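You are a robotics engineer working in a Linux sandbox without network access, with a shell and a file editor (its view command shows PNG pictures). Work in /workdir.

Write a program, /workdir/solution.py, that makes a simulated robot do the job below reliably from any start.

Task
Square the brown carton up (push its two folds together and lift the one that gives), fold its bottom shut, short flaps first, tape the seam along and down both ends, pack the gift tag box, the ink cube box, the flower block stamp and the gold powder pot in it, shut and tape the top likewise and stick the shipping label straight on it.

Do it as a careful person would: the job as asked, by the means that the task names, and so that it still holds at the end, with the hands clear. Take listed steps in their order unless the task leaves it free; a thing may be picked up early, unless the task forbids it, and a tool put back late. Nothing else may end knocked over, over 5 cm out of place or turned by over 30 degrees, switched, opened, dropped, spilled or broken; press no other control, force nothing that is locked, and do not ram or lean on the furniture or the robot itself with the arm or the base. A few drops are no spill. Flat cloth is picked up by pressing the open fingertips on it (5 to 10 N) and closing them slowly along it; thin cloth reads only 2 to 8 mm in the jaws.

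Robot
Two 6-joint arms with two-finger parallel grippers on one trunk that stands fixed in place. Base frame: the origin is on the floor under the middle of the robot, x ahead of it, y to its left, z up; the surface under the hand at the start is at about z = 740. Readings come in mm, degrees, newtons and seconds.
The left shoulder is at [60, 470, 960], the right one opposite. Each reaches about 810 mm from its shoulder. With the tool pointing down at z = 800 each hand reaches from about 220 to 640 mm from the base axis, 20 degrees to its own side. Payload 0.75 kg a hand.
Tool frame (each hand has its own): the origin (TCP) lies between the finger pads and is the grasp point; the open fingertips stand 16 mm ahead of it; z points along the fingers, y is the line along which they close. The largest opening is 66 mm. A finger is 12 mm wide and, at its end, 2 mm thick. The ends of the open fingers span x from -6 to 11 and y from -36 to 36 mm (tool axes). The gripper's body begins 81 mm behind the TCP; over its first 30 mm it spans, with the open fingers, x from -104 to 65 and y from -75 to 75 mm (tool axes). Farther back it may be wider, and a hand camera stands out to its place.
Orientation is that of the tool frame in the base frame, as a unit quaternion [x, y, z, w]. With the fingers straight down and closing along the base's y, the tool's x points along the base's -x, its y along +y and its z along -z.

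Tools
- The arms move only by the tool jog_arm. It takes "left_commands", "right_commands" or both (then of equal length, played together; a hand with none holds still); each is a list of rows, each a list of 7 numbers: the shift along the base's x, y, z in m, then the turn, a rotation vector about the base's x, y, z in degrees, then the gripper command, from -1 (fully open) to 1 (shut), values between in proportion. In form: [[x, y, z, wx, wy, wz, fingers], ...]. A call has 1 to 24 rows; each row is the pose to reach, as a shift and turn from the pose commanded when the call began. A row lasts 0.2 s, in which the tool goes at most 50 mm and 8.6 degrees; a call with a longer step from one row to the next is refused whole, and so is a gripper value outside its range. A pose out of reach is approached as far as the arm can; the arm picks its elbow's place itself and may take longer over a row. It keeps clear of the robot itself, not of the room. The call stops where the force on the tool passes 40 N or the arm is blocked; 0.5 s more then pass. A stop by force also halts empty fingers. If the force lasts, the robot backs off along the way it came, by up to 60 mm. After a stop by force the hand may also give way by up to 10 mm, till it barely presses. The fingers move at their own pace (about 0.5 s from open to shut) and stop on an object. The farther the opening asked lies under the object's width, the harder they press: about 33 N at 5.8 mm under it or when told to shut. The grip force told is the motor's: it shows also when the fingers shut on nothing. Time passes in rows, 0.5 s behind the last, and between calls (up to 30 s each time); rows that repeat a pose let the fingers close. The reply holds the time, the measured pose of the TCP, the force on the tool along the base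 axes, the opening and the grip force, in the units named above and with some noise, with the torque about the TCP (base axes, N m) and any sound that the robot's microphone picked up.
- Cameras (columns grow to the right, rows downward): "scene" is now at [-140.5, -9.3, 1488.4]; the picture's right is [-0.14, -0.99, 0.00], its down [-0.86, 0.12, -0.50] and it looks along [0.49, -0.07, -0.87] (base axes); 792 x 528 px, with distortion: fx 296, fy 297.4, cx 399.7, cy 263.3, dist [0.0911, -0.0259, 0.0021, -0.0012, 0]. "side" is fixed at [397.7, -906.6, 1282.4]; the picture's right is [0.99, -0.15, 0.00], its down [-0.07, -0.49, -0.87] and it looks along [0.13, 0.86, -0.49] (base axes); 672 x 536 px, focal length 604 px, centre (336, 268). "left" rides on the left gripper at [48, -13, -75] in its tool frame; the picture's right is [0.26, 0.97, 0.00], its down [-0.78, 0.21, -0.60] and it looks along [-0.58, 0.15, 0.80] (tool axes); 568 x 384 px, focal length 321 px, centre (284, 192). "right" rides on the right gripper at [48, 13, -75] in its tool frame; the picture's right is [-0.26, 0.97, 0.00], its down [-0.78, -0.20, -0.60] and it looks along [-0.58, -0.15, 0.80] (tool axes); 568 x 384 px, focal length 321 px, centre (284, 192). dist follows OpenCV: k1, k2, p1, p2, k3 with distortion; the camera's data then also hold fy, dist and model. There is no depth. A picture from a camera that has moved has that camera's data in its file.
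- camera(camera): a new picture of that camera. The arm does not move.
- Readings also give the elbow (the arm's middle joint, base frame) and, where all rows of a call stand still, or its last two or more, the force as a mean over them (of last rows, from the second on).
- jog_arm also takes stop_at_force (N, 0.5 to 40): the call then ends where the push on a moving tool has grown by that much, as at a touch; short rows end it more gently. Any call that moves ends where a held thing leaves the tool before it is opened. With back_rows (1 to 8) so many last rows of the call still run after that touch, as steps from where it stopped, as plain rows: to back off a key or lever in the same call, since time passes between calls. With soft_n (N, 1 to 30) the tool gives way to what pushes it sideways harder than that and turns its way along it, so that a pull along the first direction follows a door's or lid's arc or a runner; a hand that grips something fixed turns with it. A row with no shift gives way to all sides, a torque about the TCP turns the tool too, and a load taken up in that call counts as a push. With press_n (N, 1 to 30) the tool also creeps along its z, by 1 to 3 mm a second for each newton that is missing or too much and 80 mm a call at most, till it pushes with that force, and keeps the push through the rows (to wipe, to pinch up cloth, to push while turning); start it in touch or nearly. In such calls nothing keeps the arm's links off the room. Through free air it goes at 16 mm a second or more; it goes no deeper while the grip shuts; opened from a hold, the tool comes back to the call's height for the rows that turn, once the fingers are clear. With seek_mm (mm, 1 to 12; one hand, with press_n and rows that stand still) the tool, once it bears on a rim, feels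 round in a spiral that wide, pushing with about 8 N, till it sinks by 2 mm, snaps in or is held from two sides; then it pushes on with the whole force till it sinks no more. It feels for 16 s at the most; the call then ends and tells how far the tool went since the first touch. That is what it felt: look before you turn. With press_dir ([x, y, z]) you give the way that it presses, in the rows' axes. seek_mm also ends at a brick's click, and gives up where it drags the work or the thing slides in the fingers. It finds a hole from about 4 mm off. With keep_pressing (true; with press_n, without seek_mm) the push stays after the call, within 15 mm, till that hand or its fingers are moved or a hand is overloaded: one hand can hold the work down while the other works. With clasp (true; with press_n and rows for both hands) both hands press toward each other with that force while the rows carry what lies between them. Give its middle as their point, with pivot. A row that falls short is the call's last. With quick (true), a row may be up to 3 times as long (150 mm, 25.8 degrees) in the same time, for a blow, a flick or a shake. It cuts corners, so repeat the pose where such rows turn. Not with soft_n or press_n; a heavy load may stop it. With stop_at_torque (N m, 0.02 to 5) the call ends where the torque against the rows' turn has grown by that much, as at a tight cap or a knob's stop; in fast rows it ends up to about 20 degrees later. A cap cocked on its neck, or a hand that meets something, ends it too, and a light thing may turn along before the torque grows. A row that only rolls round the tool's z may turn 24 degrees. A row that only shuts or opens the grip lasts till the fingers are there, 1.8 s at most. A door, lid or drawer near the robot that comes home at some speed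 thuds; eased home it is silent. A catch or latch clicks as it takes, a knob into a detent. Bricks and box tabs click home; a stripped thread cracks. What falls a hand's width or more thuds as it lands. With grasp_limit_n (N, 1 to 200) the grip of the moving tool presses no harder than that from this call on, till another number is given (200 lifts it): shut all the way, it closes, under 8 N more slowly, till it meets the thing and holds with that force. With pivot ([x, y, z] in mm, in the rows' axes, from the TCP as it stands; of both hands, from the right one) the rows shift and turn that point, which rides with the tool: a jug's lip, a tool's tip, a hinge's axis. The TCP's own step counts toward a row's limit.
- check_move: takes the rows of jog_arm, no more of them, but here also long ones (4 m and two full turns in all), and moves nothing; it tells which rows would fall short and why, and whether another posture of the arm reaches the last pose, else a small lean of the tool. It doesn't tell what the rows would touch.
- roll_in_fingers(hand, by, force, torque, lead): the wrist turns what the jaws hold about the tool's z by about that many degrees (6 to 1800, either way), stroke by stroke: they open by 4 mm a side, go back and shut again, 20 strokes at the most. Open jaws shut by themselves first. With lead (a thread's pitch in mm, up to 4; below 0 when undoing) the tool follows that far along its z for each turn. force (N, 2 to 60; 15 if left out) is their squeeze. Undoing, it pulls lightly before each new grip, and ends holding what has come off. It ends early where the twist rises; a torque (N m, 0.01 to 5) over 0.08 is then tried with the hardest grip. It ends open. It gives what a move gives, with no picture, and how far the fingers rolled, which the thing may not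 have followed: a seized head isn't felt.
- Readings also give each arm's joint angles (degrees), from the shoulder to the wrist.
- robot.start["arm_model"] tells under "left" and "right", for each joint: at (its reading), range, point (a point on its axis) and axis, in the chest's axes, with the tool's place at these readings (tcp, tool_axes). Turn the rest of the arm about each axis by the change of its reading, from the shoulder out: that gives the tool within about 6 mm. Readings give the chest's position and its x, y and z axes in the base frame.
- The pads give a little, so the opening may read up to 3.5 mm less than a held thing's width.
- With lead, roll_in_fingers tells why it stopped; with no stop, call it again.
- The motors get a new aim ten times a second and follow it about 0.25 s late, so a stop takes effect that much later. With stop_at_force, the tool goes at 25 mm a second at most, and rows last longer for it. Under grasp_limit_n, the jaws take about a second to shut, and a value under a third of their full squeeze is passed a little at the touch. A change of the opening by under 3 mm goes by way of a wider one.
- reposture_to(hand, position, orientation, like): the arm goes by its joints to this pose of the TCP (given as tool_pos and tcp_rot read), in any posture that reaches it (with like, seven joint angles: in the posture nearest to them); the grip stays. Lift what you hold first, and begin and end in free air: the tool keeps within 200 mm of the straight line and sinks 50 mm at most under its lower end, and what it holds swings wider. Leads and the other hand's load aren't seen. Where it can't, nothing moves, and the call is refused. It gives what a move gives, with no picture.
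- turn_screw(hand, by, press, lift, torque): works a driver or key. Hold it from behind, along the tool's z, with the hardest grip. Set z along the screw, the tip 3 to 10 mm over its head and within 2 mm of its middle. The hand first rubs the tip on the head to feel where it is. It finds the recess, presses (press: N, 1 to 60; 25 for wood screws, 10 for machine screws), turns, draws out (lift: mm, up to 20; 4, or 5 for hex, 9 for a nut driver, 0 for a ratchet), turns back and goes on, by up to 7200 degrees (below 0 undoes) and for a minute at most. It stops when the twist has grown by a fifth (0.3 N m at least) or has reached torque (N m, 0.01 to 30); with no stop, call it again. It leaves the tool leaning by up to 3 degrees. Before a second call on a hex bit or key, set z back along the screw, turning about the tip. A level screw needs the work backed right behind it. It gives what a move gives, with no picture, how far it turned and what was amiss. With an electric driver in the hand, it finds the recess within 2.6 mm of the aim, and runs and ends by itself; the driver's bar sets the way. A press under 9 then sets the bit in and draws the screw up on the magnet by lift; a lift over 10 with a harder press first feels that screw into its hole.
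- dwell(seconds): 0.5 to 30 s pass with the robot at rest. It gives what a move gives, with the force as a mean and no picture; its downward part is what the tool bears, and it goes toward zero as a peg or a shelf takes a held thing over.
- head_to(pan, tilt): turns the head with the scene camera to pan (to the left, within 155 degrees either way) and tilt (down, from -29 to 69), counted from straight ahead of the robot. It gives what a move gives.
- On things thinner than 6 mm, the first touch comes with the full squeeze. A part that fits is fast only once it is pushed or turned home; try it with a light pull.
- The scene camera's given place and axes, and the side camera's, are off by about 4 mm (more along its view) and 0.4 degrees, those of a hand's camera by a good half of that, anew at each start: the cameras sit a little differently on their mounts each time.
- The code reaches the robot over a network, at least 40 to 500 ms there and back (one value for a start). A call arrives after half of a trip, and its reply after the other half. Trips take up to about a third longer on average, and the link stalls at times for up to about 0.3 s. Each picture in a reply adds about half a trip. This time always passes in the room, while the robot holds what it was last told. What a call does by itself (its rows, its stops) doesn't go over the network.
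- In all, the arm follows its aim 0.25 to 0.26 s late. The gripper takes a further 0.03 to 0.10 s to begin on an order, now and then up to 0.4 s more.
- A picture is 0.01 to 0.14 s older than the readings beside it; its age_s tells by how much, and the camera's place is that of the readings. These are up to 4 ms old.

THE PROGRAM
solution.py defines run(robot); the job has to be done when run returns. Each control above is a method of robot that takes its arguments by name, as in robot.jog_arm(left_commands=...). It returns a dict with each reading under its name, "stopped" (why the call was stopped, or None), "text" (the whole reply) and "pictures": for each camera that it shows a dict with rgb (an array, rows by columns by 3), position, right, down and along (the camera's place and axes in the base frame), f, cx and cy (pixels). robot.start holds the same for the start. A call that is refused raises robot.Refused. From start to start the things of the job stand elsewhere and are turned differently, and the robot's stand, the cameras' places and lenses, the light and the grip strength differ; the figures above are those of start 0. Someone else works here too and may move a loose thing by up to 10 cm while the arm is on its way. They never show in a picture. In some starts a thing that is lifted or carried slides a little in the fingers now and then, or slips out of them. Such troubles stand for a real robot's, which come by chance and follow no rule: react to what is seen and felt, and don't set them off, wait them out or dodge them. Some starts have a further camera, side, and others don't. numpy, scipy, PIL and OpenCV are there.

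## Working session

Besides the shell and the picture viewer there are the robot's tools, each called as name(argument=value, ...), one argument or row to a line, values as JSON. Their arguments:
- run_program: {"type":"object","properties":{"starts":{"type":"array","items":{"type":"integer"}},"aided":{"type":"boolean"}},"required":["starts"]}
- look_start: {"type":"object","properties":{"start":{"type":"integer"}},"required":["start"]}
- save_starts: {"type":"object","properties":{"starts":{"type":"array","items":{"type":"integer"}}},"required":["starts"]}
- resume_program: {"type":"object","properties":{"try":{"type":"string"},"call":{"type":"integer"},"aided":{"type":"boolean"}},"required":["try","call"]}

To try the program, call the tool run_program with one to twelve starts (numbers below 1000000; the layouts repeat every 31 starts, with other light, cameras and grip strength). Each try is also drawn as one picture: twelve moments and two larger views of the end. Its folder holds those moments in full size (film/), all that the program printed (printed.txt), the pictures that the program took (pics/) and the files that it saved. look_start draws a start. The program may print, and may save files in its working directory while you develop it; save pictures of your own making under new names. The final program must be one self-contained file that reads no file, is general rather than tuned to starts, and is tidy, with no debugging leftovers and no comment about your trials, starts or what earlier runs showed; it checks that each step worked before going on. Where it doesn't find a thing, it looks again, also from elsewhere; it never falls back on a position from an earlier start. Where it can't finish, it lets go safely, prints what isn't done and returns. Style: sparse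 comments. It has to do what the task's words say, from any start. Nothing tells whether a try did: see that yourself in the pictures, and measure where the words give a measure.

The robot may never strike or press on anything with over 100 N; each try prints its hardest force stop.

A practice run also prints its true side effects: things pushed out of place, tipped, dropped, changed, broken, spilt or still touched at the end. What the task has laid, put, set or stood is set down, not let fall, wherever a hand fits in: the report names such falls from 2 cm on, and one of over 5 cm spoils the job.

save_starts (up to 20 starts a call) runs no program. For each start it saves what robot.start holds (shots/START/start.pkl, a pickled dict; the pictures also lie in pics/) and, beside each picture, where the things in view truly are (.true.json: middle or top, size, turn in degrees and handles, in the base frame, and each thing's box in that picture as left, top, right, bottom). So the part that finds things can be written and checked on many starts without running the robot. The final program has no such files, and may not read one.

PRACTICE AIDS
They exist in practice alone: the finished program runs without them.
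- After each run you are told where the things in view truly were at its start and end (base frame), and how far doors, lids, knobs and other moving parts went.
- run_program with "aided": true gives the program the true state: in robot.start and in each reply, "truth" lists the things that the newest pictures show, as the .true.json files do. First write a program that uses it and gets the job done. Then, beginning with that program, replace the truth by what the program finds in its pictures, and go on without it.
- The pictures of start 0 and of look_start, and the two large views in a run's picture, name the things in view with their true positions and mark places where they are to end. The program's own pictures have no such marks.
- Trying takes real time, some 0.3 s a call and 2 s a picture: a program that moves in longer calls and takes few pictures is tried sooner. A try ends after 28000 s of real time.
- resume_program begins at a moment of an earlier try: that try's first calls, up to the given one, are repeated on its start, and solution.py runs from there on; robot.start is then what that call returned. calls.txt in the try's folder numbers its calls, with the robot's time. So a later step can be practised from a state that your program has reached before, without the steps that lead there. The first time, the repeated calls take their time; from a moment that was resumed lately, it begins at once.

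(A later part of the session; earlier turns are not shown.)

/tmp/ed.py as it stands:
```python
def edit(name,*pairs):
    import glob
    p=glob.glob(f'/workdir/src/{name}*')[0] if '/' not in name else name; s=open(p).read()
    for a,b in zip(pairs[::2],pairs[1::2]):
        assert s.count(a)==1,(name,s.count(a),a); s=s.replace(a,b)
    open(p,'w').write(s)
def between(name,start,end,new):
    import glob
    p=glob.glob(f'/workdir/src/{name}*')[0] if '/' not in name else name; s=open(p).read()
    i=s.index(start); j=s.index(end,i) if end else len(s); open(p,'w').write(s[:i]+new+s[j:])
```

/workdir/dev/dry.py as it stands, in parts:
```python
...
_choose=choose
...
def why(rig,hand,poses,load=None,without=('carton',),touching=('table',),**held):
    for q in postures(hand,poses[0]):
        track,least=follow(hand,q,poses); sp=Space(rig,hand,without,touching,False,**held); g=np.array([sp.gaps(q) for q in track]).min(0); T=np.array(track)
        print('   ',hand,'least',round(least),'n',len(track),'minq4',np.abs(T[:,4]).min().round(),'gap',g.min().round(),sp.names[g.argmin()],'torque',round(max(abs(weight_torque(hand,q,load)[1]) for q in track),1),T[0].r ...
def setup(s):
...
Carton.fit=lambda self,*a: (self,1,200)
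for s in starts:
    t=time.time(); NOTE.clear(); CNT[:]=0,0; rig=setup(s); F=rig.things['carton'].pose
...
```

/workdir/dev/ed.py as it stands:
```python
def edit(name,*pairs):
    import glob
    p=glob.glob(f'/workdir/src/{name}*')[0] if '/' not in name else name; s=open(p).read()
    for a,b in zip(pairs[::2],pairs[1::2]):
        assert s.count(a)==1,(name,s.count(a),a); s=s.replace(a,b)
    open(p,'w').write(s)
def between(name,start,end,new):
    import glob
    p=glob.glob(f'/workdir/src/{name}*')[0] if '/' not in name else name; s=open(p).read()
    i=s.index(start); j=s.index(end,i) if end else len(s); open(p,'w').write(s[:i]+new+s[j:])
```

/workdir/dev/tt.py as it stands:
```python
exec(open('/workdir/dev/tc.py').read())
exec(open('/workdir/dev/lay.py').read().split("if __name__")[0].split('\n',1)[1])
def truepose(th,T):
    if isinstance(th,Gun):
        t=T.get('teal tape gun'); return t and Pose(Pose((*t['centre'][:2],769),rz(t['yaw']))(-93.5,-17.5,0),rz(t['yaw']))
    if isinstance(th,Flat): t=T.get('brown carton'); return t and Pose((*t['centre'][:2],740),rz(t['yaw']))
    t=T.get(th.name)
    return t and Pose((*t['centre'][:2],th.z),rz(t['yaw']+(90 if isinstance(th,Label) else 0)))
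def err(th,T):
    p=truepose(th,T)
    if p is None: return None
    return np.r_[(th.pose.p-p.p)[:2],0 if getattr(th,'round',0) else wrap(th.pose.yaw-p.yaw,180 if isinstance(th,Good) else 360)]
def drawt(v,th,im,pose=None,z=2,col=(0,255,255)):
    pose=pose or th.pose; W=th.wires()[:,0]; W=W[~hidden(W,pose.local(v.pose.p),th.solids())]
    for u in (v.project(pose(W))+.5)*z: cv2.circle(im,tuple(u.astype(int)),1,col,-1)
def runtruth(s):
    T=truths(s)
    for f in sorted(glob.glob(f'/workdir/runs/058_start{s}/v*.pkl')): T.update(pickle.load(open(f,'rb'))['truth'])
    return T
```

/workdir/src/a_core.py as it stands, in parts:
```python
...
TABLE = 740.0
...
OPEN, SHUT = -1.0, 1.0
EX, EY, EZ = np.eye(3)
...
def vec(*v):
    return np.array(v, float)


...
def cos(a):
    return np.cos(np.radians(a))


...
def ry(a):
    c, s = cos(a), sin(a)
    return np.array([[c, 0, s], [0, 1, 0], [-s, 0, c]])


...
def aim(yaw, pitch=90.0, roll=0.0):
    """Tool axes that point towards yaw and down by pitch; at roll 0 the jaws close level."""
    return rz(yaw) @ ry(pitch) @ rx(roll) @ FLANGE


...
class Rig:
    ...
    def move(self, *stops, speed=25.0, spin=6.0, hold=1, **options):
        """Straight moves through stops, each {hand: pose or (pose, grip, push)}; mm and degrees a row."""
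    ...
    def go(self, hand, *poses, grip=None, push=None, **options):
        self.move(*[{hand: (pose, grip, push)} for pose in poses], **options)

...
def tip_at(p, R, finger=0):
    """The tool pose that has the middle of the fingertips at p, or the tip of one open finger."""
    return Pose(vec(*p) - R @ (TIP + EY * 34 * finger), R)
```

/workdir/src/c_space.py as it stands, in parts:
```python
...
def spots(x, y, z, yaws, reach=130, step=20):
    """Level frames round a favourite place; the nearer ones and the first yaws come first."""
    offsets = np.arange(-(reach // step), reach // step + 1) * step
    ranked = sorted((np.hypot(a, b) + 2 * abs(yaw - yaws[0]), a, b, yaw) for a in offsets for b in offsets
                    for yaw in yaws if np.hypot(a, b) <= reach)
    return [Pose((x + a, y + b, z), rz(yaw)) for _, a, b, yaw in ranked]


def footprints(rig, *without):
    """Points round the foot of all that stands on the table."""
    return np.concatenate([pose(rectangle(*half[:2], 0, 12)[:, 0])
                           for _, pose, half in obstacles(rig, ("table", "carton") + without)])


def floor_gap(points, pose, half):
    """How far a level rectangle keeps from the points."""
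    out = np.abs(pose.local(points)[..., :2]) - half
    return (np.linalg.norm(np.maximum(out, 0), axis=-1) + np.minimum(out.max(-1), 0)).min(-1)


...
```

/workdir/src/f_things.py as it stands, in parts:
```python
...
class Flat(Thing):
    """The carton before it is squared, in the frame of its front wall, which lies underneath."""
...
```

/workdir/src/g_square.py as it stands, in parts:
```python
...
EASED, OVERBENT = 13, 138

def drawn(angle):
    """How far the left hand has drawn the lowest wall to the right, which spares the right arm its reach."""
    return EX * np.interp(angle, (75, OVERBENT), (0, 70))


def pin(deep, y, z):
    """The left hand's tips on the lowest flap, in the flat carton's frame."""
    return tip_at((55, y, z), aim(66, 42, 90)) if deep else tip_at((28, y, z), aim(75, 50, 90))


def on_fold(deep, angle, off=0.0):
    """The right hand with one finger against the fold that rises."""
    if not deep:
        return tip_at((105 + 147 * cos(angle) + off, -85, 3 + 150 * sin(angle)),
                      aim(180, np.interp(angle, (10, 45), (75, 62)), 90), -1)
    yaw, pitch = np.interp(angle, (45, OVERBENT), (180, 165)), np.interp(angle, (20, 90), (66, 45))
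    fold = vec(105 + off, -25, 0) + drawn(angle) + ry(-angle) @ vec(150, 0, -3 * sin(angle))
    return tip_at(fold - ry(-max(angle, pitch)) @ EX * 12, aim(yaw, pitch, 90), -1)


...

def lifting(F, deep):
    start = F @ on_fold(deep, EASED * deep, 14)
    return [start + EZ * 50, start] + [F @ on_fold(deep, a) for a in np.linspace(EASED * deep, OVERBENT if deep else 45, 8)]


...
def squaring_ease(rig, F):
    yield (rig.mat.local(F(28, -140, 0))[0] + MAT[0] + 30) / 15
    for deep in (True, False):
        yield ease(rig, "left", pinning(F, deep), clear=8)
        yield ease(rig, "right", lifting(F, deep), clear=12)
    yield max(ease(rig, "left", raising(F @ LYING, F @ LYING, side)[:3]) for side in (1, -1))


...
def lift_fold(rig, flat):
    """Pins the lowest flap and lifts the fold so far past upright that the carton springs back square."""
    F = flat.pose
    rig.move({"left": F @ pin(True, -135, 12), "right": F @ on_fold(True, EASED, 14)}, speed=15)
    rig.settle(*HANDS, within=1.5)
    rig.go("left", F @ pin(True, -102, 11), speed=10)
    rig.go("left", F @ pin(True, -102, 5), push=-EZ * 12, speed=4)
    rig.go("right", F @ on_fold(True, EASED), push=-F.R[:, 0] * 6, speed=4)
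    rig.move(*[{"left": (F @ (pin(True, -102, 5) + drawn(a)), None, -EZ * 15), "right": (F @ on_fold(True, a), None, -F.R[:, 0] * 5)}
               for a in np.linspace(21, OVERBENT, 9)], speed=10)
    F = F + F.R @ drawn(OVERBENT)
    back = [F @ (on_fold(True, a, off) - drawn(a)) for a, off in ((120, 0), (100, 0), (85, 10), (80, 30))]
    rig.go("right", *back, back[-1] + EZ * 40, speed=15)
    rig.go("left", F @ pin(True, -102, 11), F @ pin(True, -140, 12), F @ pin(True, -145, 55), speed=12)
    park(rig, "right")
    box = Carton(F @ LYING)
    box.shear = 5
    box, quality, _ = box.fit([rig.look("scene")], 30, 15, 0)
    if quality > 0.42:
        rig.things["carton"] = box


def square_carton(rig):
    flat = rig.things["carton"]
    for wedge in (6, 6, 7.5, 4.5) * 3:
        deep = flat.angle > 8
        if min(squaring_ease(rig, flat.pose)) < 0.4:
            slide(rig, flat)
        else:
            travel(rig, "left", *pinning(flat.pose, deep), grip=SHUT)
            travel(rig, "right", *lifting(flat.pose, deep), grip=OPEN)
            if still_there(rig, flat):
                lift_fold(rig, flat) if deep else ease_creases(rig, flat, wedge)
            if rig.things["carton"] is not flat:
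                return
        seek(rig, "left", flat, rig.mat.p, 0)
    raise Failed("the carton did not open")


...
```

```bash
cd /workdir/dev; python3 - <<'E'
from ed import *
between('g_','def drawn(','def pin(','')
between('g_','    yaw, pitch = np.interp(angle, (45','def lifting','''    yaw, pitch = np.interp(angle, (45, OVERBENT), (180, PAR[0])), np.interp(angle, (20, 90, OVERBENT), (PAR[4], 45, PAR[1]))
    fold = vec(108 + off, -25, 0) + ry(-angle) @ EX * 150
    return tip_at(fold - ry(-max(angle, pitch)) @ EX * np.interp(angle, (45, OVERBENT), (13, PAR[2])), aim(yaw, pitch, PAR[3]))


def pinning(F, deep):
    return [F @ pin(deep, y, z) for y, z in ((-138, 50), (-138, 8), (-102 if deep else -112, 5))]


''')
between('g_','    rig.move(*[{"left": (F @ (pin(True','    rig.go("right", *back','''    rig.move(*[{"right": (F @ on_fold(True, a), None, F.R @ vec(-5 - a / 60, 0, 7 * min(cos(a), 0)))}
               for a in np.linspace(21, OVERBENT, 9)], speed=10)
    back = [F @ on_fold(True, *p) for p in ((120, 0), (100, 0), (85, 10), (80, 30))]
''')
edit('g_','*lifting(flat.pose, deep), grip=OPEN)','*lifting(flat.pose, deep), grip=SHUT if deep else OPEN)','lifting(F, deep), clear=12)','lifting(F, deep), clear=12, width=0 if deep else 66)',
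'''    """The right hand with one finger against the fold that rises."""''','''    """The right hand against the fold that rises; one open finger gets under it while it lies flat."""''')
E
cd ..; cat > /tmp/s1.py <<'E'
import sys; sys.argv=['x','99']
src_=open('/workdir/dev/dry.py').read(); exec(src_[:src_.index('for s in starts:')])
for s in (27,21,6):
    rig=setup(s); feet=footprints(rig)
    def rate(F):
        yield (floor_gap(feet, F @ Flat.MIDDLE, Flat.HALF) + 5) / 20
        yield from squaring_ease(rig, F)
    for PAR in ((170,35,65,90,66),(170,35,65,0,66),(180,30,65,90,62),(160,42,65,90,66),(180,28,75,90,70)):
        try: F=_choose(spots(490, rig.mat.p[1] + 105, TABLE, (-90, -98, -82, -106, -74), 96, 12), rate, 'x')
        except Failed: print(s,PAR,'none'); continue
        print(s,PAR,F.p[:2],round(F.yaw),np.minimum(list(rate(F)),1))
    why(rig,'right',lifting(F,True),width=0)
E
python3 /tmp/s1.py | grep -v "least -1"
```

```text
27 (170, 35, 65, 90, 66) [478. 201.] -90 [0.5 1.  0.9 0.3 1.  1.  0.5]
27 (170, 35, 65, 0, 66) [478. 201.] -90 [0.5 1.  0.9 0.3 1.  1.  0.5]
27 (180, 30, 65, 90, 62) [490. 213.] -106 [0.1 1.  0.7 0.1 1.  1.  1. ]
27 (160, 42, 65, 90, 66) [478. 201.] -90 [0.5 1.  0.9 0.4 1.  1.  0.5]
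27 (180, 28, 75, 90, 70) [490. 201.] -98 [0.2 1.  1.  0.2 1.  1.  1. ]
    right least 2 n 22 minq4 29.0 gap 16.0 tape gun torque 11.9 [43. 38. 80. 17. 47. 41.] [49. 68. 47. 77. 29. -2.]
21 (170, 35, 65, 90, 66) [502. 193.] -98 [0.4 1.  1.  0.4 1.  1.  1. ]
21 (170, 35, 65, 0, 66) [478. 193.] -90 [0.6 1.  0.9 0.4 1.  1.  0.5]
21 (180, 30, 65, 90, 62) [490. 205.] -106 [0.3 1.  0.7 0.3 1.  1.  1. ]
21 (160, 42, 65, 90, 66) [490. 193.] -98 [0.3 1.  1.  0.5 1.  1.  1. ]
21 (180, 28, 75, 90, 70) [490. 193.] -98 [0.3 1.  1.  0.3 1.  1.  1. ]
    right least 4 n 22 minq4 30.0 gap 14.0 tape gun torque 11.8 [43. 37. 82. 18. 46. 40.] [49. 66. 51. 80. 30. -5.]
6 (170, 35, 65, 90, 66) [490. 193.] -98 [0.9 1.  1.  0.5 1.  1.  1. ]
6 (170, 35, 65, 0, 66) [490. 193.] -98 [0.9 1.  1.  0.5 1.  1.  1. ]
6 (180, 30, 65, 90, 62) [490. 193.] -106 [0.4 1.  0.7 0.5 1.  1.  1. ]
6 (160, 42, 65, 90, 66) [490. 193.] -98 [0.9 1.  1.  0.5 1.  1.  1. ]
6 (180, 28, 75, 90, 70) [502. 193.] -106 [0.6 1.  1.  0.4 1.  1.  1. ]
    right least 5 n 22 minq4 20.0 gap 29.0 tape gun torque 11.7 [46. 35. 87. 14. 41. 53.] [51. 65. 53. 85. 20. -6.]
    right least -312 n 22 minq4 20.0 gap 29.0 tape gun torque 11.7 [  46.   35.   87. -166.  -41. -127.] [ 51.  65.  53. -95. -20. 174.]
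```

```bash
cd /workdir; ls; wc -l src/*.py; cat src/g_square.py
```

```text
build.py
dev
last.sh
logs.sh
mont.py
pics
runs
shots
solution.py
src
start0
v
  429 src/a_core.py
  318 src/b_view.py
  231 src/c_space.py
  156 src/d_match.py
   62 src/e_carton.py
  268 src/f_things.py
  174 src/g_square.py
  113 src/h_close.py
  166 src/i_tape.py
  142 src/j_pack.py
   81 src/k_label.py
   18 src/z_run.py
 2158 total
# ---------------------------------------------------------------- squaring the carton

LYING = Pose((0, 0, WIDTH + CARD), rx(90))
ON_FLAPS, ON_END = TABLE + 46 + FLAP, TABLE + 47
BOX_HALF = (LENGTH + CARD, WIDTH + CARD)
LEFT, RIGHT, FRONT, BACK = (-1, 0), (1, 0), (0, -1), (0, 1)
EASED, OVERBENT = 13, 138


def pin(deep, y, z):
    """The left hand's tips on the lowest flap, in the flat carton's frame."""
    return tip_at((55, y, z), aim(66, 42, 90)) if deep else tip_at((28, y, z), aim(75, 50, 90))


def on_fold(deep, angle, off=0.0):
    """The right hand against the fold that rises; one open finger gets under it while it lies flat."""
    if not deep:
        return tip_at((105 + 147 * cos(angle) + off, -85, 3 + 150 * sin(angle)),
                      aim(180, np.interp(angle, (10, 45), (75, 62)), 90), -1)
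    yaw, pitch = np.interp(angle, (45, OVERBENT), (180, PAR[0])), np.interp(angle, (20, 90, OVERBENT), (PAR[4], 45, PAR[1]))
    fold = vec(108 + off, -25, 0) + ry(-angle) @ EX * 150
    return tip_at(fold - ry(-max(angle, pitch)) @ EX * np.interp(angle, (45, OVERBENT), (13, PAR[2])), aim(yaw, pitch, PAR[3]))


def pinning(F, deep):
    return [F @ pin(deep, y, z) for y, z in ((-138, 50), (-138, 8), (-102 if deep else -112, 5))]


def lifting(F, deep):
    start = F @ on_fold(deep, EASED * deep, 14)
    return [start + EZ * 50, start] + [F @ on_fold(deep, a) for a in np.linspace(EASED * deep, OVERBENT if deep else 45, 8)]


def raising(lying, upright, side, swerve=0):
    """The left hand's poses for gripping the upper long flap and standing the carton on its top flaps.

    The carton swerves on its way so that the wrist stays bent."""
    grip = Pose((-5, WIDTH + CARD / 2, 108), frame((1, 0, -1), (0, side, 0)))
    poses = [(lying @ grip).ahead(-60)]
    for t, z in ((0, 0), (0, 25), (0.25, 55), (0.5, 62), (0.75, 48), (1, 22), (1, 1)):
        pose = lying.towards(upright, t) + EZ * z
        poses.append((pose @ grip).turned(rz(swerve * sin(180 * t)), pose(grip.p)))
    return poses


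def squaring_ease(rig, F):
    yield (rig.mat.local(F(28, -140, 0))[0] + MAT[0] + 30) / 15
    for deep in (True, False):
        yield ease(rig, "left", pinning(F, deep), clear=8)
        yield ease(rig, "right", lifting(F, deep), clear=12, width=0 if deep else 66)
    yield max(ease(rig, "left", raising(F @ LYING, F @ LYING, side)[:3]) for side in (1, -1))


def slide(rig, flat):
    """Both hands press on the flat carton and slide it to where it can be squared."""
    feet = footprints(rig)

    def rate(F):
        yield (floor_gap(feet, F @ Flat.MIDDLE, Flat.HALF) + 5) / 20
        yield from squaring_ease(rig, F)

    goal = choose(spots(465, rig.mat.p[1] + 105, TABLE, (-90, -98, -82, -106, -74), 96, 12), rate, "to square the carton")
    start, end = flat.pose @ Flat.MIDDLE, goal @ Flat.MIDDLE
    count = int(max(np.divide(start.apart(end), (30, 10)))) + 1
    shifts = [vec(x, y, 0) for x in range(-60, 61, 10) for y in range(-60, 61, 10)]
    path = [start]
    for t in np.arange(1, count) / count:
        direct = start.towards(end, t)
        path.append(direct + max(shifts, key=lambda d: min(floor_gap(feet, direct + d, Flat.HALF), 12) - 0.15 * np.hypot(*d[:2])))
    path = (path + [end])[:7]
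    across = start.towards(path[-1], 0.5).R.T @ EY
    levels = [start + EZ * 55] + path + [path[-1] + EZ * 55]
    ways = {}
    for h in HANDS:
        options = [[tip_at(pose(-SIDE[h] * across * radius + EZ * 9), aim(SIDE[h] * yaw, pitch)) for pose in levels]
                   for radius in (135, 105, 75) for yaw in (50, 75, 25) for pitch in (70, 62, 80, 54)]
        ways[h] = choose(options, lambda poses: [ease(rig, h, poses)], "to slide the carton")
        travel(rig, h, *ways[h], grip=SHUT)
    if still_there(rig, flat):
        rig.move({h: ways[h][1] + EZ * 12 for h in HANDS})
        rig.move(*[{h: (ways[h][i], None, -EZ * 6) for h in HANDS} for i in range(1, len(levels) - 1)], speed=9)
        rig.move({h: ways[h][-2] + EZ * 4 for h in HANDS}, {h: ways[h][-1] for h in HANDS}, speed=15)
        flat.pose = path[-1] @ Flat.MIDDLE.inv()
    park(rig, *HANDS)


def still_there(rig, flat):
    before = flat.pose
    return flat.find([rig.look(name) for name in ("scene", *HANDS)]) and before.apart(flat.pose)[0] < 15


def ease_creases(rig, flat, wedge):
    """Pins the lowest flap's rim, pushes the folds together and lifts the one that gives, half way.

    The carton then gapes enough for the tips to get inside."""
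    F = flat.pose
    rig.move({"left": F @ pin(False, -140, 8), "right": F @ on_fold(False, 0, 14)}, speed=15)
    rig.go("left", F @ pin(False, -140, -1), push=-EZ * 5, speed=3)
    floor = rig["left"].tip[2] - TABLE
    rig.go("left", F @ pin(False, -135, floor + wedge), speed=3)
    rig.settle(*HANDS, within=0.8)
    rig.go("left", F @ pin(False, -112, floor + wedge), speed=6)
    rig.go("left", F @ pin(False, -112, floor + 2.5), push=-EZ * 12, speed=4)
    rig.go("right", F @ on_fold(False, 0), push=-F.R[:, 0] * 6, speed=4)
    rig.go("right", *[F @ on_fold(False, a) for a in (10, 20, 30, 45)], push=-F.R[:, 0] * 6, speed=8)
    away = [F @ on_fold(False, *p) for p in ((25, -2), (EASED, 4), (EASED, 20))]
    rig.go("right", *away, away[-1] + EZ * 50, speed=12)
    rig.go("left", F @ pin(False, -125, 10), F @ pin(False, -145, 50))
    flat.angle = EASED


def lift_fold(rig, flat):
    """Pins the lowest flap and lifts the fold so far past upright that the carton springs back square."""
    F = flat.pose
    rig.move({"left": F @ pin(True, -135, 12), "right": F @ on_fold(True, EASED, 14)}, speed=15)
    rig.settle(*HANDS, within=1.5)
    rig.go("left", F @ pin(True, -102, 11), speed=10)
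    rig.go("left", F @ pin(True, -102, 5), push=-EZ * 12, speed=4)
    rig.go("right", F @ on_fold(True, EASED), push=-F.R[:, 0] * 6, speed=4)
    rig.move(*[{"right": (F @ on_fold(True, a), None, F.R @ vec(-5 - a / 60, 0, 7 * min(cos(a), 0)))}
               for a in np.linspace(21, OVERBENT, 9)], speed=10)
    back = [F @ on_fold(True, *p) for p in ((120, 0), (100, 0), (85, 10), (80, 30))]
    rig.go("right", *back, back[-1] + EZ * 40, speed=15)
    rig.go("left", F @ pin(True, -102, 11), F @ pin(True, -140, 12), F @ pin(True, -145, 55), speed=12)
    park(rig, "right")
    box = Carton(F @ LYING)
    box.shear = 5
    box, quality, _ = box.fit([rig.look("scene")], 30, 15, 0)
    if quality > 0.42:
        rig.things["carton"] = box


def square_carton(rig):
    flat = rig.things["carton"]
    for wedge in (6, 6, 7.5, 4.5) * 3:
        deep = flat.angle > 8
        if min(squaring_ease(rig, flat.pose)) < 0.4:
            slide(rig, flat)
        else:
            travel(rig, "left", *pinning(flat.pose, deep), grip=SHUT)
            travel(rig, "right", *lifting(flat.pose, deep), grip=SHUT if deep else OPEN)
            if still_there(rig, flat):
                lift_fold(rig, flat) if deep else ease_creases(rig, flat, wedge)
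            if rig.things["carton"] is not flat:
                return
        seek(rig, "left", flat, rig.mat.p, 0)
    raise Failed("the carton did not open")


def stand_up(rig):
    """Stands the carton up with its bottom on top."""
    box, feet, arm = rig.things["carton"], footprints(rig), rig["left"]

    def rate(option):
        U, *style = option
        yield (floor_gap(feet, U, BOX_HALF) - 10) / 30
        yield ease(rig, "left", raising(box.pose, U, *style))
        yield from closing_ease(rig, U, 0)

    options = [(U, side, swerve) for U in spots(440, 60, ON_FLAPS, (-90, -80, -100), 100) for side in (1, -1) for swerve in (-20, -35, 20)]
    U, *style = choose(options, rate, "to stand the carton up")
    travel(rig, "left", *raising(box.pose, U, *style), grip=OPEN)
    poses = raising(track(rig).pose, U, *style)
    rig.go("left", *poses[:2], speed=15)
    rig.jaws("left", SHUT)
    arm.load = (0.1, EZ * 80)
    rig.go("left", *poses[2:-1], speed=20)
    rig.go("left", poses[-1], speed=6)
    arm.load, box.pose = None, U
    rig.jaws("left", OPEN)
    rig.go("left", arm.target.ahead(-60))
    track(rig, 12, 35)
```

```bash
cd /workdir; cat src/a_core.py
```

```text
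import copy

import cv2
import numpy as np
from scipy.spatial.distance import cdist
from scipy.spatial.transform import Rotation

TABLE = 740.0
HANDS = ("left", "right")
SIDE = {"left": -1, "right": 1}
OPEN, SHUT = -1.0, 1.0
EX, EY, EZ = np.eye(3)


class Failed(Exception):
    """A step could not be done."""


class Stopped(Failed):
    """The robot ended a move by itself."""


def require(ok, complaint):
    if not ok:
        raise Failed(complaint)


# ---------------------------------------------------------------- geometry

def vec(*v):
    return np.array(v, float)


def unit(v):
    return np.asarray(v, float) / np.linalg.norm(v)


def wrap(a, period=360.0):
    return (a + period / 2) % period - period / 2


def cos(a):
    return np.cos(np.radians(a))


def sin(a):
    return np.sin(np.radians(a))


def heading(v):
    return np.degrees(np.arctan2(v[1], v[0]))


def rx(a):
    c, s = cos(a), sin(a)
    return np.array([[1, 0, 0], [0, c, -s], [0, s, c]])


def ry(a):
    c, s = cos(a), sin(a)
    return np.array([[c, 0, s], [0, 1, 0], [-s, 0, c]])


def rz(a):
    c, s = cos(a), sin(a)
    return np.array([[c, -s, 0], [s, c, 0], [0, 0, 1]])


def turn(v):
    return cv2.Rodrigues(np.radians(np.asarray(v, float)))[0]


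def turn_of(R):
    return Rotation.from_matrix(R).as_rotvec(degrees=True)


def frame(z, y):
    """Tool axes with the fingers along z, closing as nearly as possible along y."""
    z = unit(z)
    y = unit(np.asarray(y, float) - z * np.dot(y, z))
    return np.column_stack([np.cross(y, z), y, z])


FLANGE = np.array([[0, 0, 1.0], [0, 1, 0], [-1, 0, 0]])


def aim(yaw, pitch=90.0, roll=0.0):
    """Tool axes that point towards yaw and down by pitch; at roll 0 the jaws close level."""
    return rz(yaw) @ ry(pitch) @ rx(roll) @ FLANGE


class Pose:
    """A rigid frame."""

    def __init__(self, p, R):
        self.p, self.R = np.asarray(p, float), np.asarray(R, float)

    def __call__(self, *local):
        return np.asarray(local[0] if len(local) == 1 else local, float) @ self.R.T + self.p

    def __matmul__(self, other):
        return Pose(self(other.p), self.R @ other.R)

    def __add__(self, shift):
        return Pose(self.p + shift, self.R)

    def __sub__(self, shift):
        return Pose(self.p - shift, self.R)

    def inv(self):
        return Pose(-self.p @ self.R, self.R.T)

    def local(self, P):
        return (np.asarray(P, float) - self.p) @ self.R

    def ahead(self, d):
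        return Pose(self.p + self.R[:, 2] * d, self.R)

    def turned(self, R, about):
        return Pose(about + R @ (self.p - about), R @ self.R)

    def towards(self, other, t):
        return Pose(self.p + (other.p - self.p) * t, turn(turn_of(other.R @ self.R.T) * t) @ self.R)

    def apart(self, other):
        return np.linalg.norm(other.p - self.p), np.linalg.norm(turn_of(other.R @ self.R.T))

    @property
    def yaw(self):
        return heading(self.R[:, 0])


WORLD = Pose(np.zeros(3), np.eye(3))


def gauss_newton(residual, x, steps=6, robust=None, h=1e-3):
    """Least squares; robust gives a Cauchy scale per residual. Returns x, residuals, covariance."""
    x = np.array(x, float)
    for step in range(steps):
        e = residual(x)
        J = np.stack([(residual(x + d * h) - e) / h for d in np.eye(len(x))], 1)
        w = np.ones(len(e)) if robust is None else 1 / (1 + (e / (robust * (3 if step < steps // 3 else 1))) ** 2)
        H = J.T @ (J * w[:, None]) + 1e-9 * np.eye(len(x))
        x -= np.linalg.solve(H, J.T @ (w * e))
    return x, residual(x), np.linalg.inv(H)


# ---------------------------------------------------------------- arms

SHOULDER = {"left": vec(60, 470, 960), "right": vec(60, -470, 960)}
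UPPER_ARM, FOREARM, HAND = vec(59.55, 0, 300), 300.0, 200.0
Q_LOW, Q_HIGH = vec(-175, -104, 18, -175, -105, -175), vec(175, 70, 178, 175, 126, 175)
SAG = vec(0, 0.16, 0.09, 0.2, 0.4, 0.5)
FLEX = vec(0, 0, 0.02, 0.2, 0.1, 0.1)
FRICTION = vec(0.13, 0.52, 0.5, 0.2, 0.22, 0.3)
LOAD_FRICTION = vec(0, 0.076, 0, 0, 0, 0)
COMPLIANCE = vec(0.34, 0.2, 0.14, 0.7, 0.4, 0.6)
TIP = vec(2.5, 0, 16)
NOTHING = np.zeros(3)


def chain(hand, q):
    """The tool's pose, the joints' axes and a point on each axis."""
    s, base = SIDE[hand], SHOULDER[hand]
    R0 = rz(s * q[0])
    elbow = base + R0 @ ry(q[1]) @ UPPER_ARM
    R2 = R0 @ ry(q[1] + q[2] - 90)
    wrist = elbow + R2[:, 0] * FOREARM
    R3 = R2 @ rx(s * q[3])
    R4 = R3 @ ry(q[4])
    axes = np.array([s * EZ, R0[:, 1], R0[:, 1], s * R2[:, 0], R3[:, 1], s * R4[:, 0]])
    points = np.array([base, base, elbow, wrist, wrist, wrist])
    return Pose(wrist + R4[:, 0] * HAND, R4 @ rx(s * q[5]) @ FLANGE), axes, points


def forward(hand, q):
    return chain(hand, q)[0]


def postures(hand, pose):
    """Both joint solutions for a pose (wrist bent down, bent up); none if it is too far."""
    s = SIDE[hand]
    w = pose.p - pose.R[:, 2] * HAND - SHOULDER[hand]
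    upper, offset = np.linalg.norm(UPPER_ARM), np.degrees(np.arctan2(UPPER_ARM[0], UPPER_ARM[2]))
    c = (w @ w - upper ** 2 - FOREARM ** 2) / (2 * upper * FOREARM)
    if abs(c) > 1:
        return []
    bend = np.degrees(np.arccos(c))
    q1 = heading([w[2], np.hypot(w[0], w[1])]) - heading([upper + FOREARM * c, FOREARM * sin(bend)]) - offset
    q2 = bend + offset
    M = (rz(heading(w)) @ ry(q1 + q2 - 90)).T @ pose.R @ FLANGE.T
    q3, q5 = heading([-M[2, 0], M[1, 0]]), heading([M[0, 2], M[0, 1]])
    q4 = np.degrees(np.arccos(np.clip(M[0, 0], -1, 1)))
    return [vec(s * heading(w), q1, q2, s * wrap(q3 + k), q4 * (-1 if k else 1), s * wrap(q5 + k)) for k in (0, 180)]


def room(q):
    """Degrees left to the nearest joint limit."""
    return min((q - Q_LOW).min(), (Q_HIGH - q).min())


def inverse(hand, pose, near=None):
    found = postures(hand, pose)
    if near is None:
        found = found[:1]
    if not found:
        return None
    q = found[0] if near is None else min(found, key=lambda q: np.abs(q - near).sum())
    return q if room(q) > 0 else None


def weight_torque(hand, q, load=None):
    """Gravity's torque on each joint; load is (kg, point in the tool frame)."""
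    tool, axes, points = chain(hand, q)
    base, elbow, wrist = points[0], points[2], points[3]
    masses = [(0.8, (base + 2 * elbow) / 3, 2), (0.4, 0.6 * elbow + 0.4 * wrist, 3),
              (0.4, 0.2 * elbow + 0.8 * wrist, 4), (0.9, tool(0, 0, -110), 6), (0.15, tool(-80, 0, -100), 6)]
    if load:
        masses.append((load[0], tool(load[1]), 6))
    torque = np.zeros(6)
    for kg, place, joints in masses:
        d = place - points[:joints]
        torque[:joints] += kg * 0.00981 * (d[:, 0] * axes[:joints, 1] - d[:, 1] * axes[:joints, 0])
    return torque


class Arm:
    """One arm's calibration, and the commands that make up for its sag and friction."""

    def __init__(self, hand, reading):
        self.hand = hand
        self.offset = np.zeros(6)
        self.base = self.mount = WORLD
        self.load = self.cargo = self.held = self.hold = None
        self.grip, self.push, self.contact = OPEN, NOTHING, TIP
        self.way = np.zeros(6)
        self.trim = np.zeros(6)
        self.update(reading)
        self.command = self.read
        self.goal = self.q

    def update(self, reading):
        h = self.hand
        self.read = Pose(reading[h + "_tool_pos"], Rotation.from_quat(reading[h + "_tcp_rot"]).as_matrix())
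        self.q_read = np.array(reading[h + "_joint angles"], float)[[0, 1, 3, 4, 5, 6]]
        self.width = reading[h + "_gripper_width"]
        self.force = np.array(reading[h + "_contact_force"], float)

    @property
    def q(self):
        return self.q_read + self.offset + FLEX * weight_torque(self.hand, self.q_read, self.load)

    @property
    def pose(self):
        """Where the tool truly is."""
        fine = forward(self.hand, self.q_read).inv() @ self.read
        return self.place(self.q) @ fine

    @property
    def tip(self):
        return self.pose(TIP)

    @property
    def target(self):
        """Where the tool was last meant to go."""
        return self.place(self.goal)

    def place(self, q):
        return self.base @ forward(self.hand, q)

    def solve(self, pose, near):
        q = inverse(self.hand, self.base.inv() @ pose, near)
        require(q is not None, f"the {self.hand} arm does not reach {np.round(pose.p)}")
        return q

    def motor_angles(self, q, way, push=NOTHING):
        g = weight_torque(self.hand, q, self.load)
        tool, axes, points = chain(self.hand, q)
        effort = (axes * np.cross(tool(self.contact) - points, push)).sum(1) / 1000
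        return (q - self.offset - (SAG + FLEX) * g + way * (FRICTION + LOAD_FRICTION * np.abs(g))
                + COMPLIANCE * effort + self.trim)

    def halted(self):
        """After a stop the robot commands the pose that keeps the arm where it is."""
        self.goal, self.way, self.trim, self.push = self.q, np.zeros(6), np.zeros(6), NOTHING
        self.command = forward(self.hand, self.motor_angles(self.q, self.way))

    def plan(self, track):
        """The command poses and friction directions for a run of (true joint angles, grip, push)."""
        way, before, out = self.way, self.goal, []
        for q, _, push in track:
            way = np.clip(way + (q - before) / 0.08, -1, 1)
            out.append((forward(self.hand, self.motor_angles(q, way, push)), way))
            before = q
        return out


class Rig:
    """The robot in true coordinates."""

    def __init__(self, robot):
        self.robot = robot
        self.arms = {h: Arm(h, robot.start) for h in HANDS}
        self.head = WORLD
        self.mat = None
        self.things, self.tints = {}, {}

    def __getitem__(self, hand):
        return self.arms[hand]

    def call(self, name, **args):
        reply = getattr(self.robot, name)(**args)
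        if "left_tool_pos" in reply:
            for arm in self.arms.values():
                arm.update(reply)
        return reply

    def look(self, name):
        view = View(self.call("camera", camera=name)["pictures"][name], self.tints.get(name))
        view.name, self.tints[name] = name, view.tint
        if name == "scene":
            view.pose = view.pose @ self.head
        else:
            arm = self[name]
            view.on_tool = arm.read.inv() @ view.pose
            view.pose = arm.pose @ view.on_tool @ arm.mount
        return view

    def move(self, *stops, speed=25.0, spin=6.0, hold=1, **options):
        """Straight moves through stops, each {hand: pose or (pose, grip, push)}; mm and degrees a row."""
        hands = [h for h in HANDS if any(h in stop for stop in stops)]
        tracks = {h: [(self[h].goal, self[h].grip, self[h].push)] for h in hands}
        for stop in stops:
            legs, rows = {}, 1
            for h in hands:
                q, grip, push = tracks[h][-1]
                given = stop[h] if isinstance(stop.get(h), tuple) else (stop.get(h),)
                pose, new_grip, new_push = (given + (None, None))[:3]
                if new_push is None:
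                    new_push = push if pose is None else NOTHING
                start = self[h].place(q)
                legs[h] = (start, pose or start, grip if new_grip is None else new_grip, push, new_push)
                far, angle = start.apart(legs[h][1])
                rows = max(rows, far / speed, angle / spin, np.linalg.norm(new_push - push) / 6)
            rows = int(np.ceil(rows - 1e-3))
            for h, (start, end, grip, push, new_push) in legs.items():
                for t in np.arange(1, rows + 1) / rows:
                    q = self[h].solve(start.towards(end, t), tracks[h][-1][0])
                    tracks[h].append((q, grip, push + (new_push - push) * t))
        self.play({h: track[1:] for h, track in tracks.items()}, hold, **options)

    def play(self, tracks, hold, **options):
        """Sends rows of (true joint angles, grip, push)."""
        plans = {h: self[h].plan(track) for h, track in tracks.items()}
        rows, before = [], {h: self[h].command for h in tracks}
        for i in range(len(next(iter(tracks.values())))):
            steps = [before[h].apart(plans[h][i][0]) for h in tracks]
            parts = int(max(max(far / 49, angle / 8.4) for far, angle in steps)) + 1
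            for t in np.arange(1, parts + 1) / parts:
                rows.append({h: (before[h].towards(plans[h][i][0], t), plans[h][i][1], *tracks[h][i]) for h in tracks})
            before = {h: plans[h][i][0] for h in tracks}
        rows += rows[-1:] * hold
        while rows:
            count = 0
            while count < min(24, len(rows)) and all(self[h].command.apart(rows[count][h][0])[1] < 170 for h in tracks):
                count += 1
            batch, rows = rows[:count], rows[count:]
            commands = {}
            for h in tracks:
                origin = self[h].command
                commands[h + "_commands"] = [
                    [*map(float, (row[h][0].p - origin.p) / 1000), *map(float, turn_of(row[h][0].R @ origin.R.T)),
                     float(row[h][3])] for row in batch]
            reply = self.call("jog_arm", **commands, **options)
            for h in tracks:
                arm = self[h]
                arm.command, arm.way, arm.goal, arm.grip, arm.push = batch[-1][h]
            if reply["stopped"]:
                for arm in self.arms.values():
                    arm.halted()
                raise Stopped(f"a move was stopped: {reply['stopped']}")

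    def go(self, hand, *poses, grip=None, push=None, **options):
        self.move(*[{hand: (pose, grip, push)} for pose in poses], **options)

    def jaws(self, hand, grip, rows=3, **options):
        self.move({hand: (None, grip)}, hold=rows, **options)

    def settle(self, *hands, within=2.0, tries=2):
        """In free air, takes out what is left between where the hands are and where they should be."""
        for _ in range(tries):
            off = [h for h in hands if self[h].pose.apart(self[h].target)[0] > within]
            if not off:
                break
            for h in off:
                arm = self[h]
                error = arm.goal - arm.q
                back = (error * arm.way < 0) & (np.abs(error) > 0.15)
                arm.trim = np.clip(arm.trim + 0.7 * error, -2.5, 2.5)
                arm.way = np.where(back, 0.7 * np.sign(error), arm.way)
            self.play({h: [(self[h].goal, self[h].grip, NOTHING)] for h in off}, 1)

    def swing(self, hand, pose, near=None):
        """Goes by the joints, in free air."""
        arm = self[hand]
        q = arm.solve(pose, near)
        arm.trim, arm.push = np.zeros(6), NOTHING
        way = np.clip(q - arm.q, -1, 1)
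        motors = arm.motor_angles(q, way)
        command = forward(hand, motors)
        reply = self.call("reposture_to", hand=hand, position=list(map(float, command.p)),
                          orientation=list(map(float, Rotation.from_matrix(command.R).as_quat())),
                          like=list(map(float, np.insert(motors, 2, 0))))
        arm.command, arm.goal, arm.way = command, q, way
        if reply["stopped"]:
            arm.halted()
            raise Stopped(f"a move was stopped: {reply['stopped']}")


def opening(mm):
    """The gripper command for an opening."""
    return float(np.clip(1 - mm / 33.0, -1, 1))


def tip_at(p, R, finger=0):
    """The tool pose that has the middle of the fingertips at p, or the tip of one open finger."""
    return Pose(vec(*p) - R @ (TIP + EY * 34 * finger), R)
```

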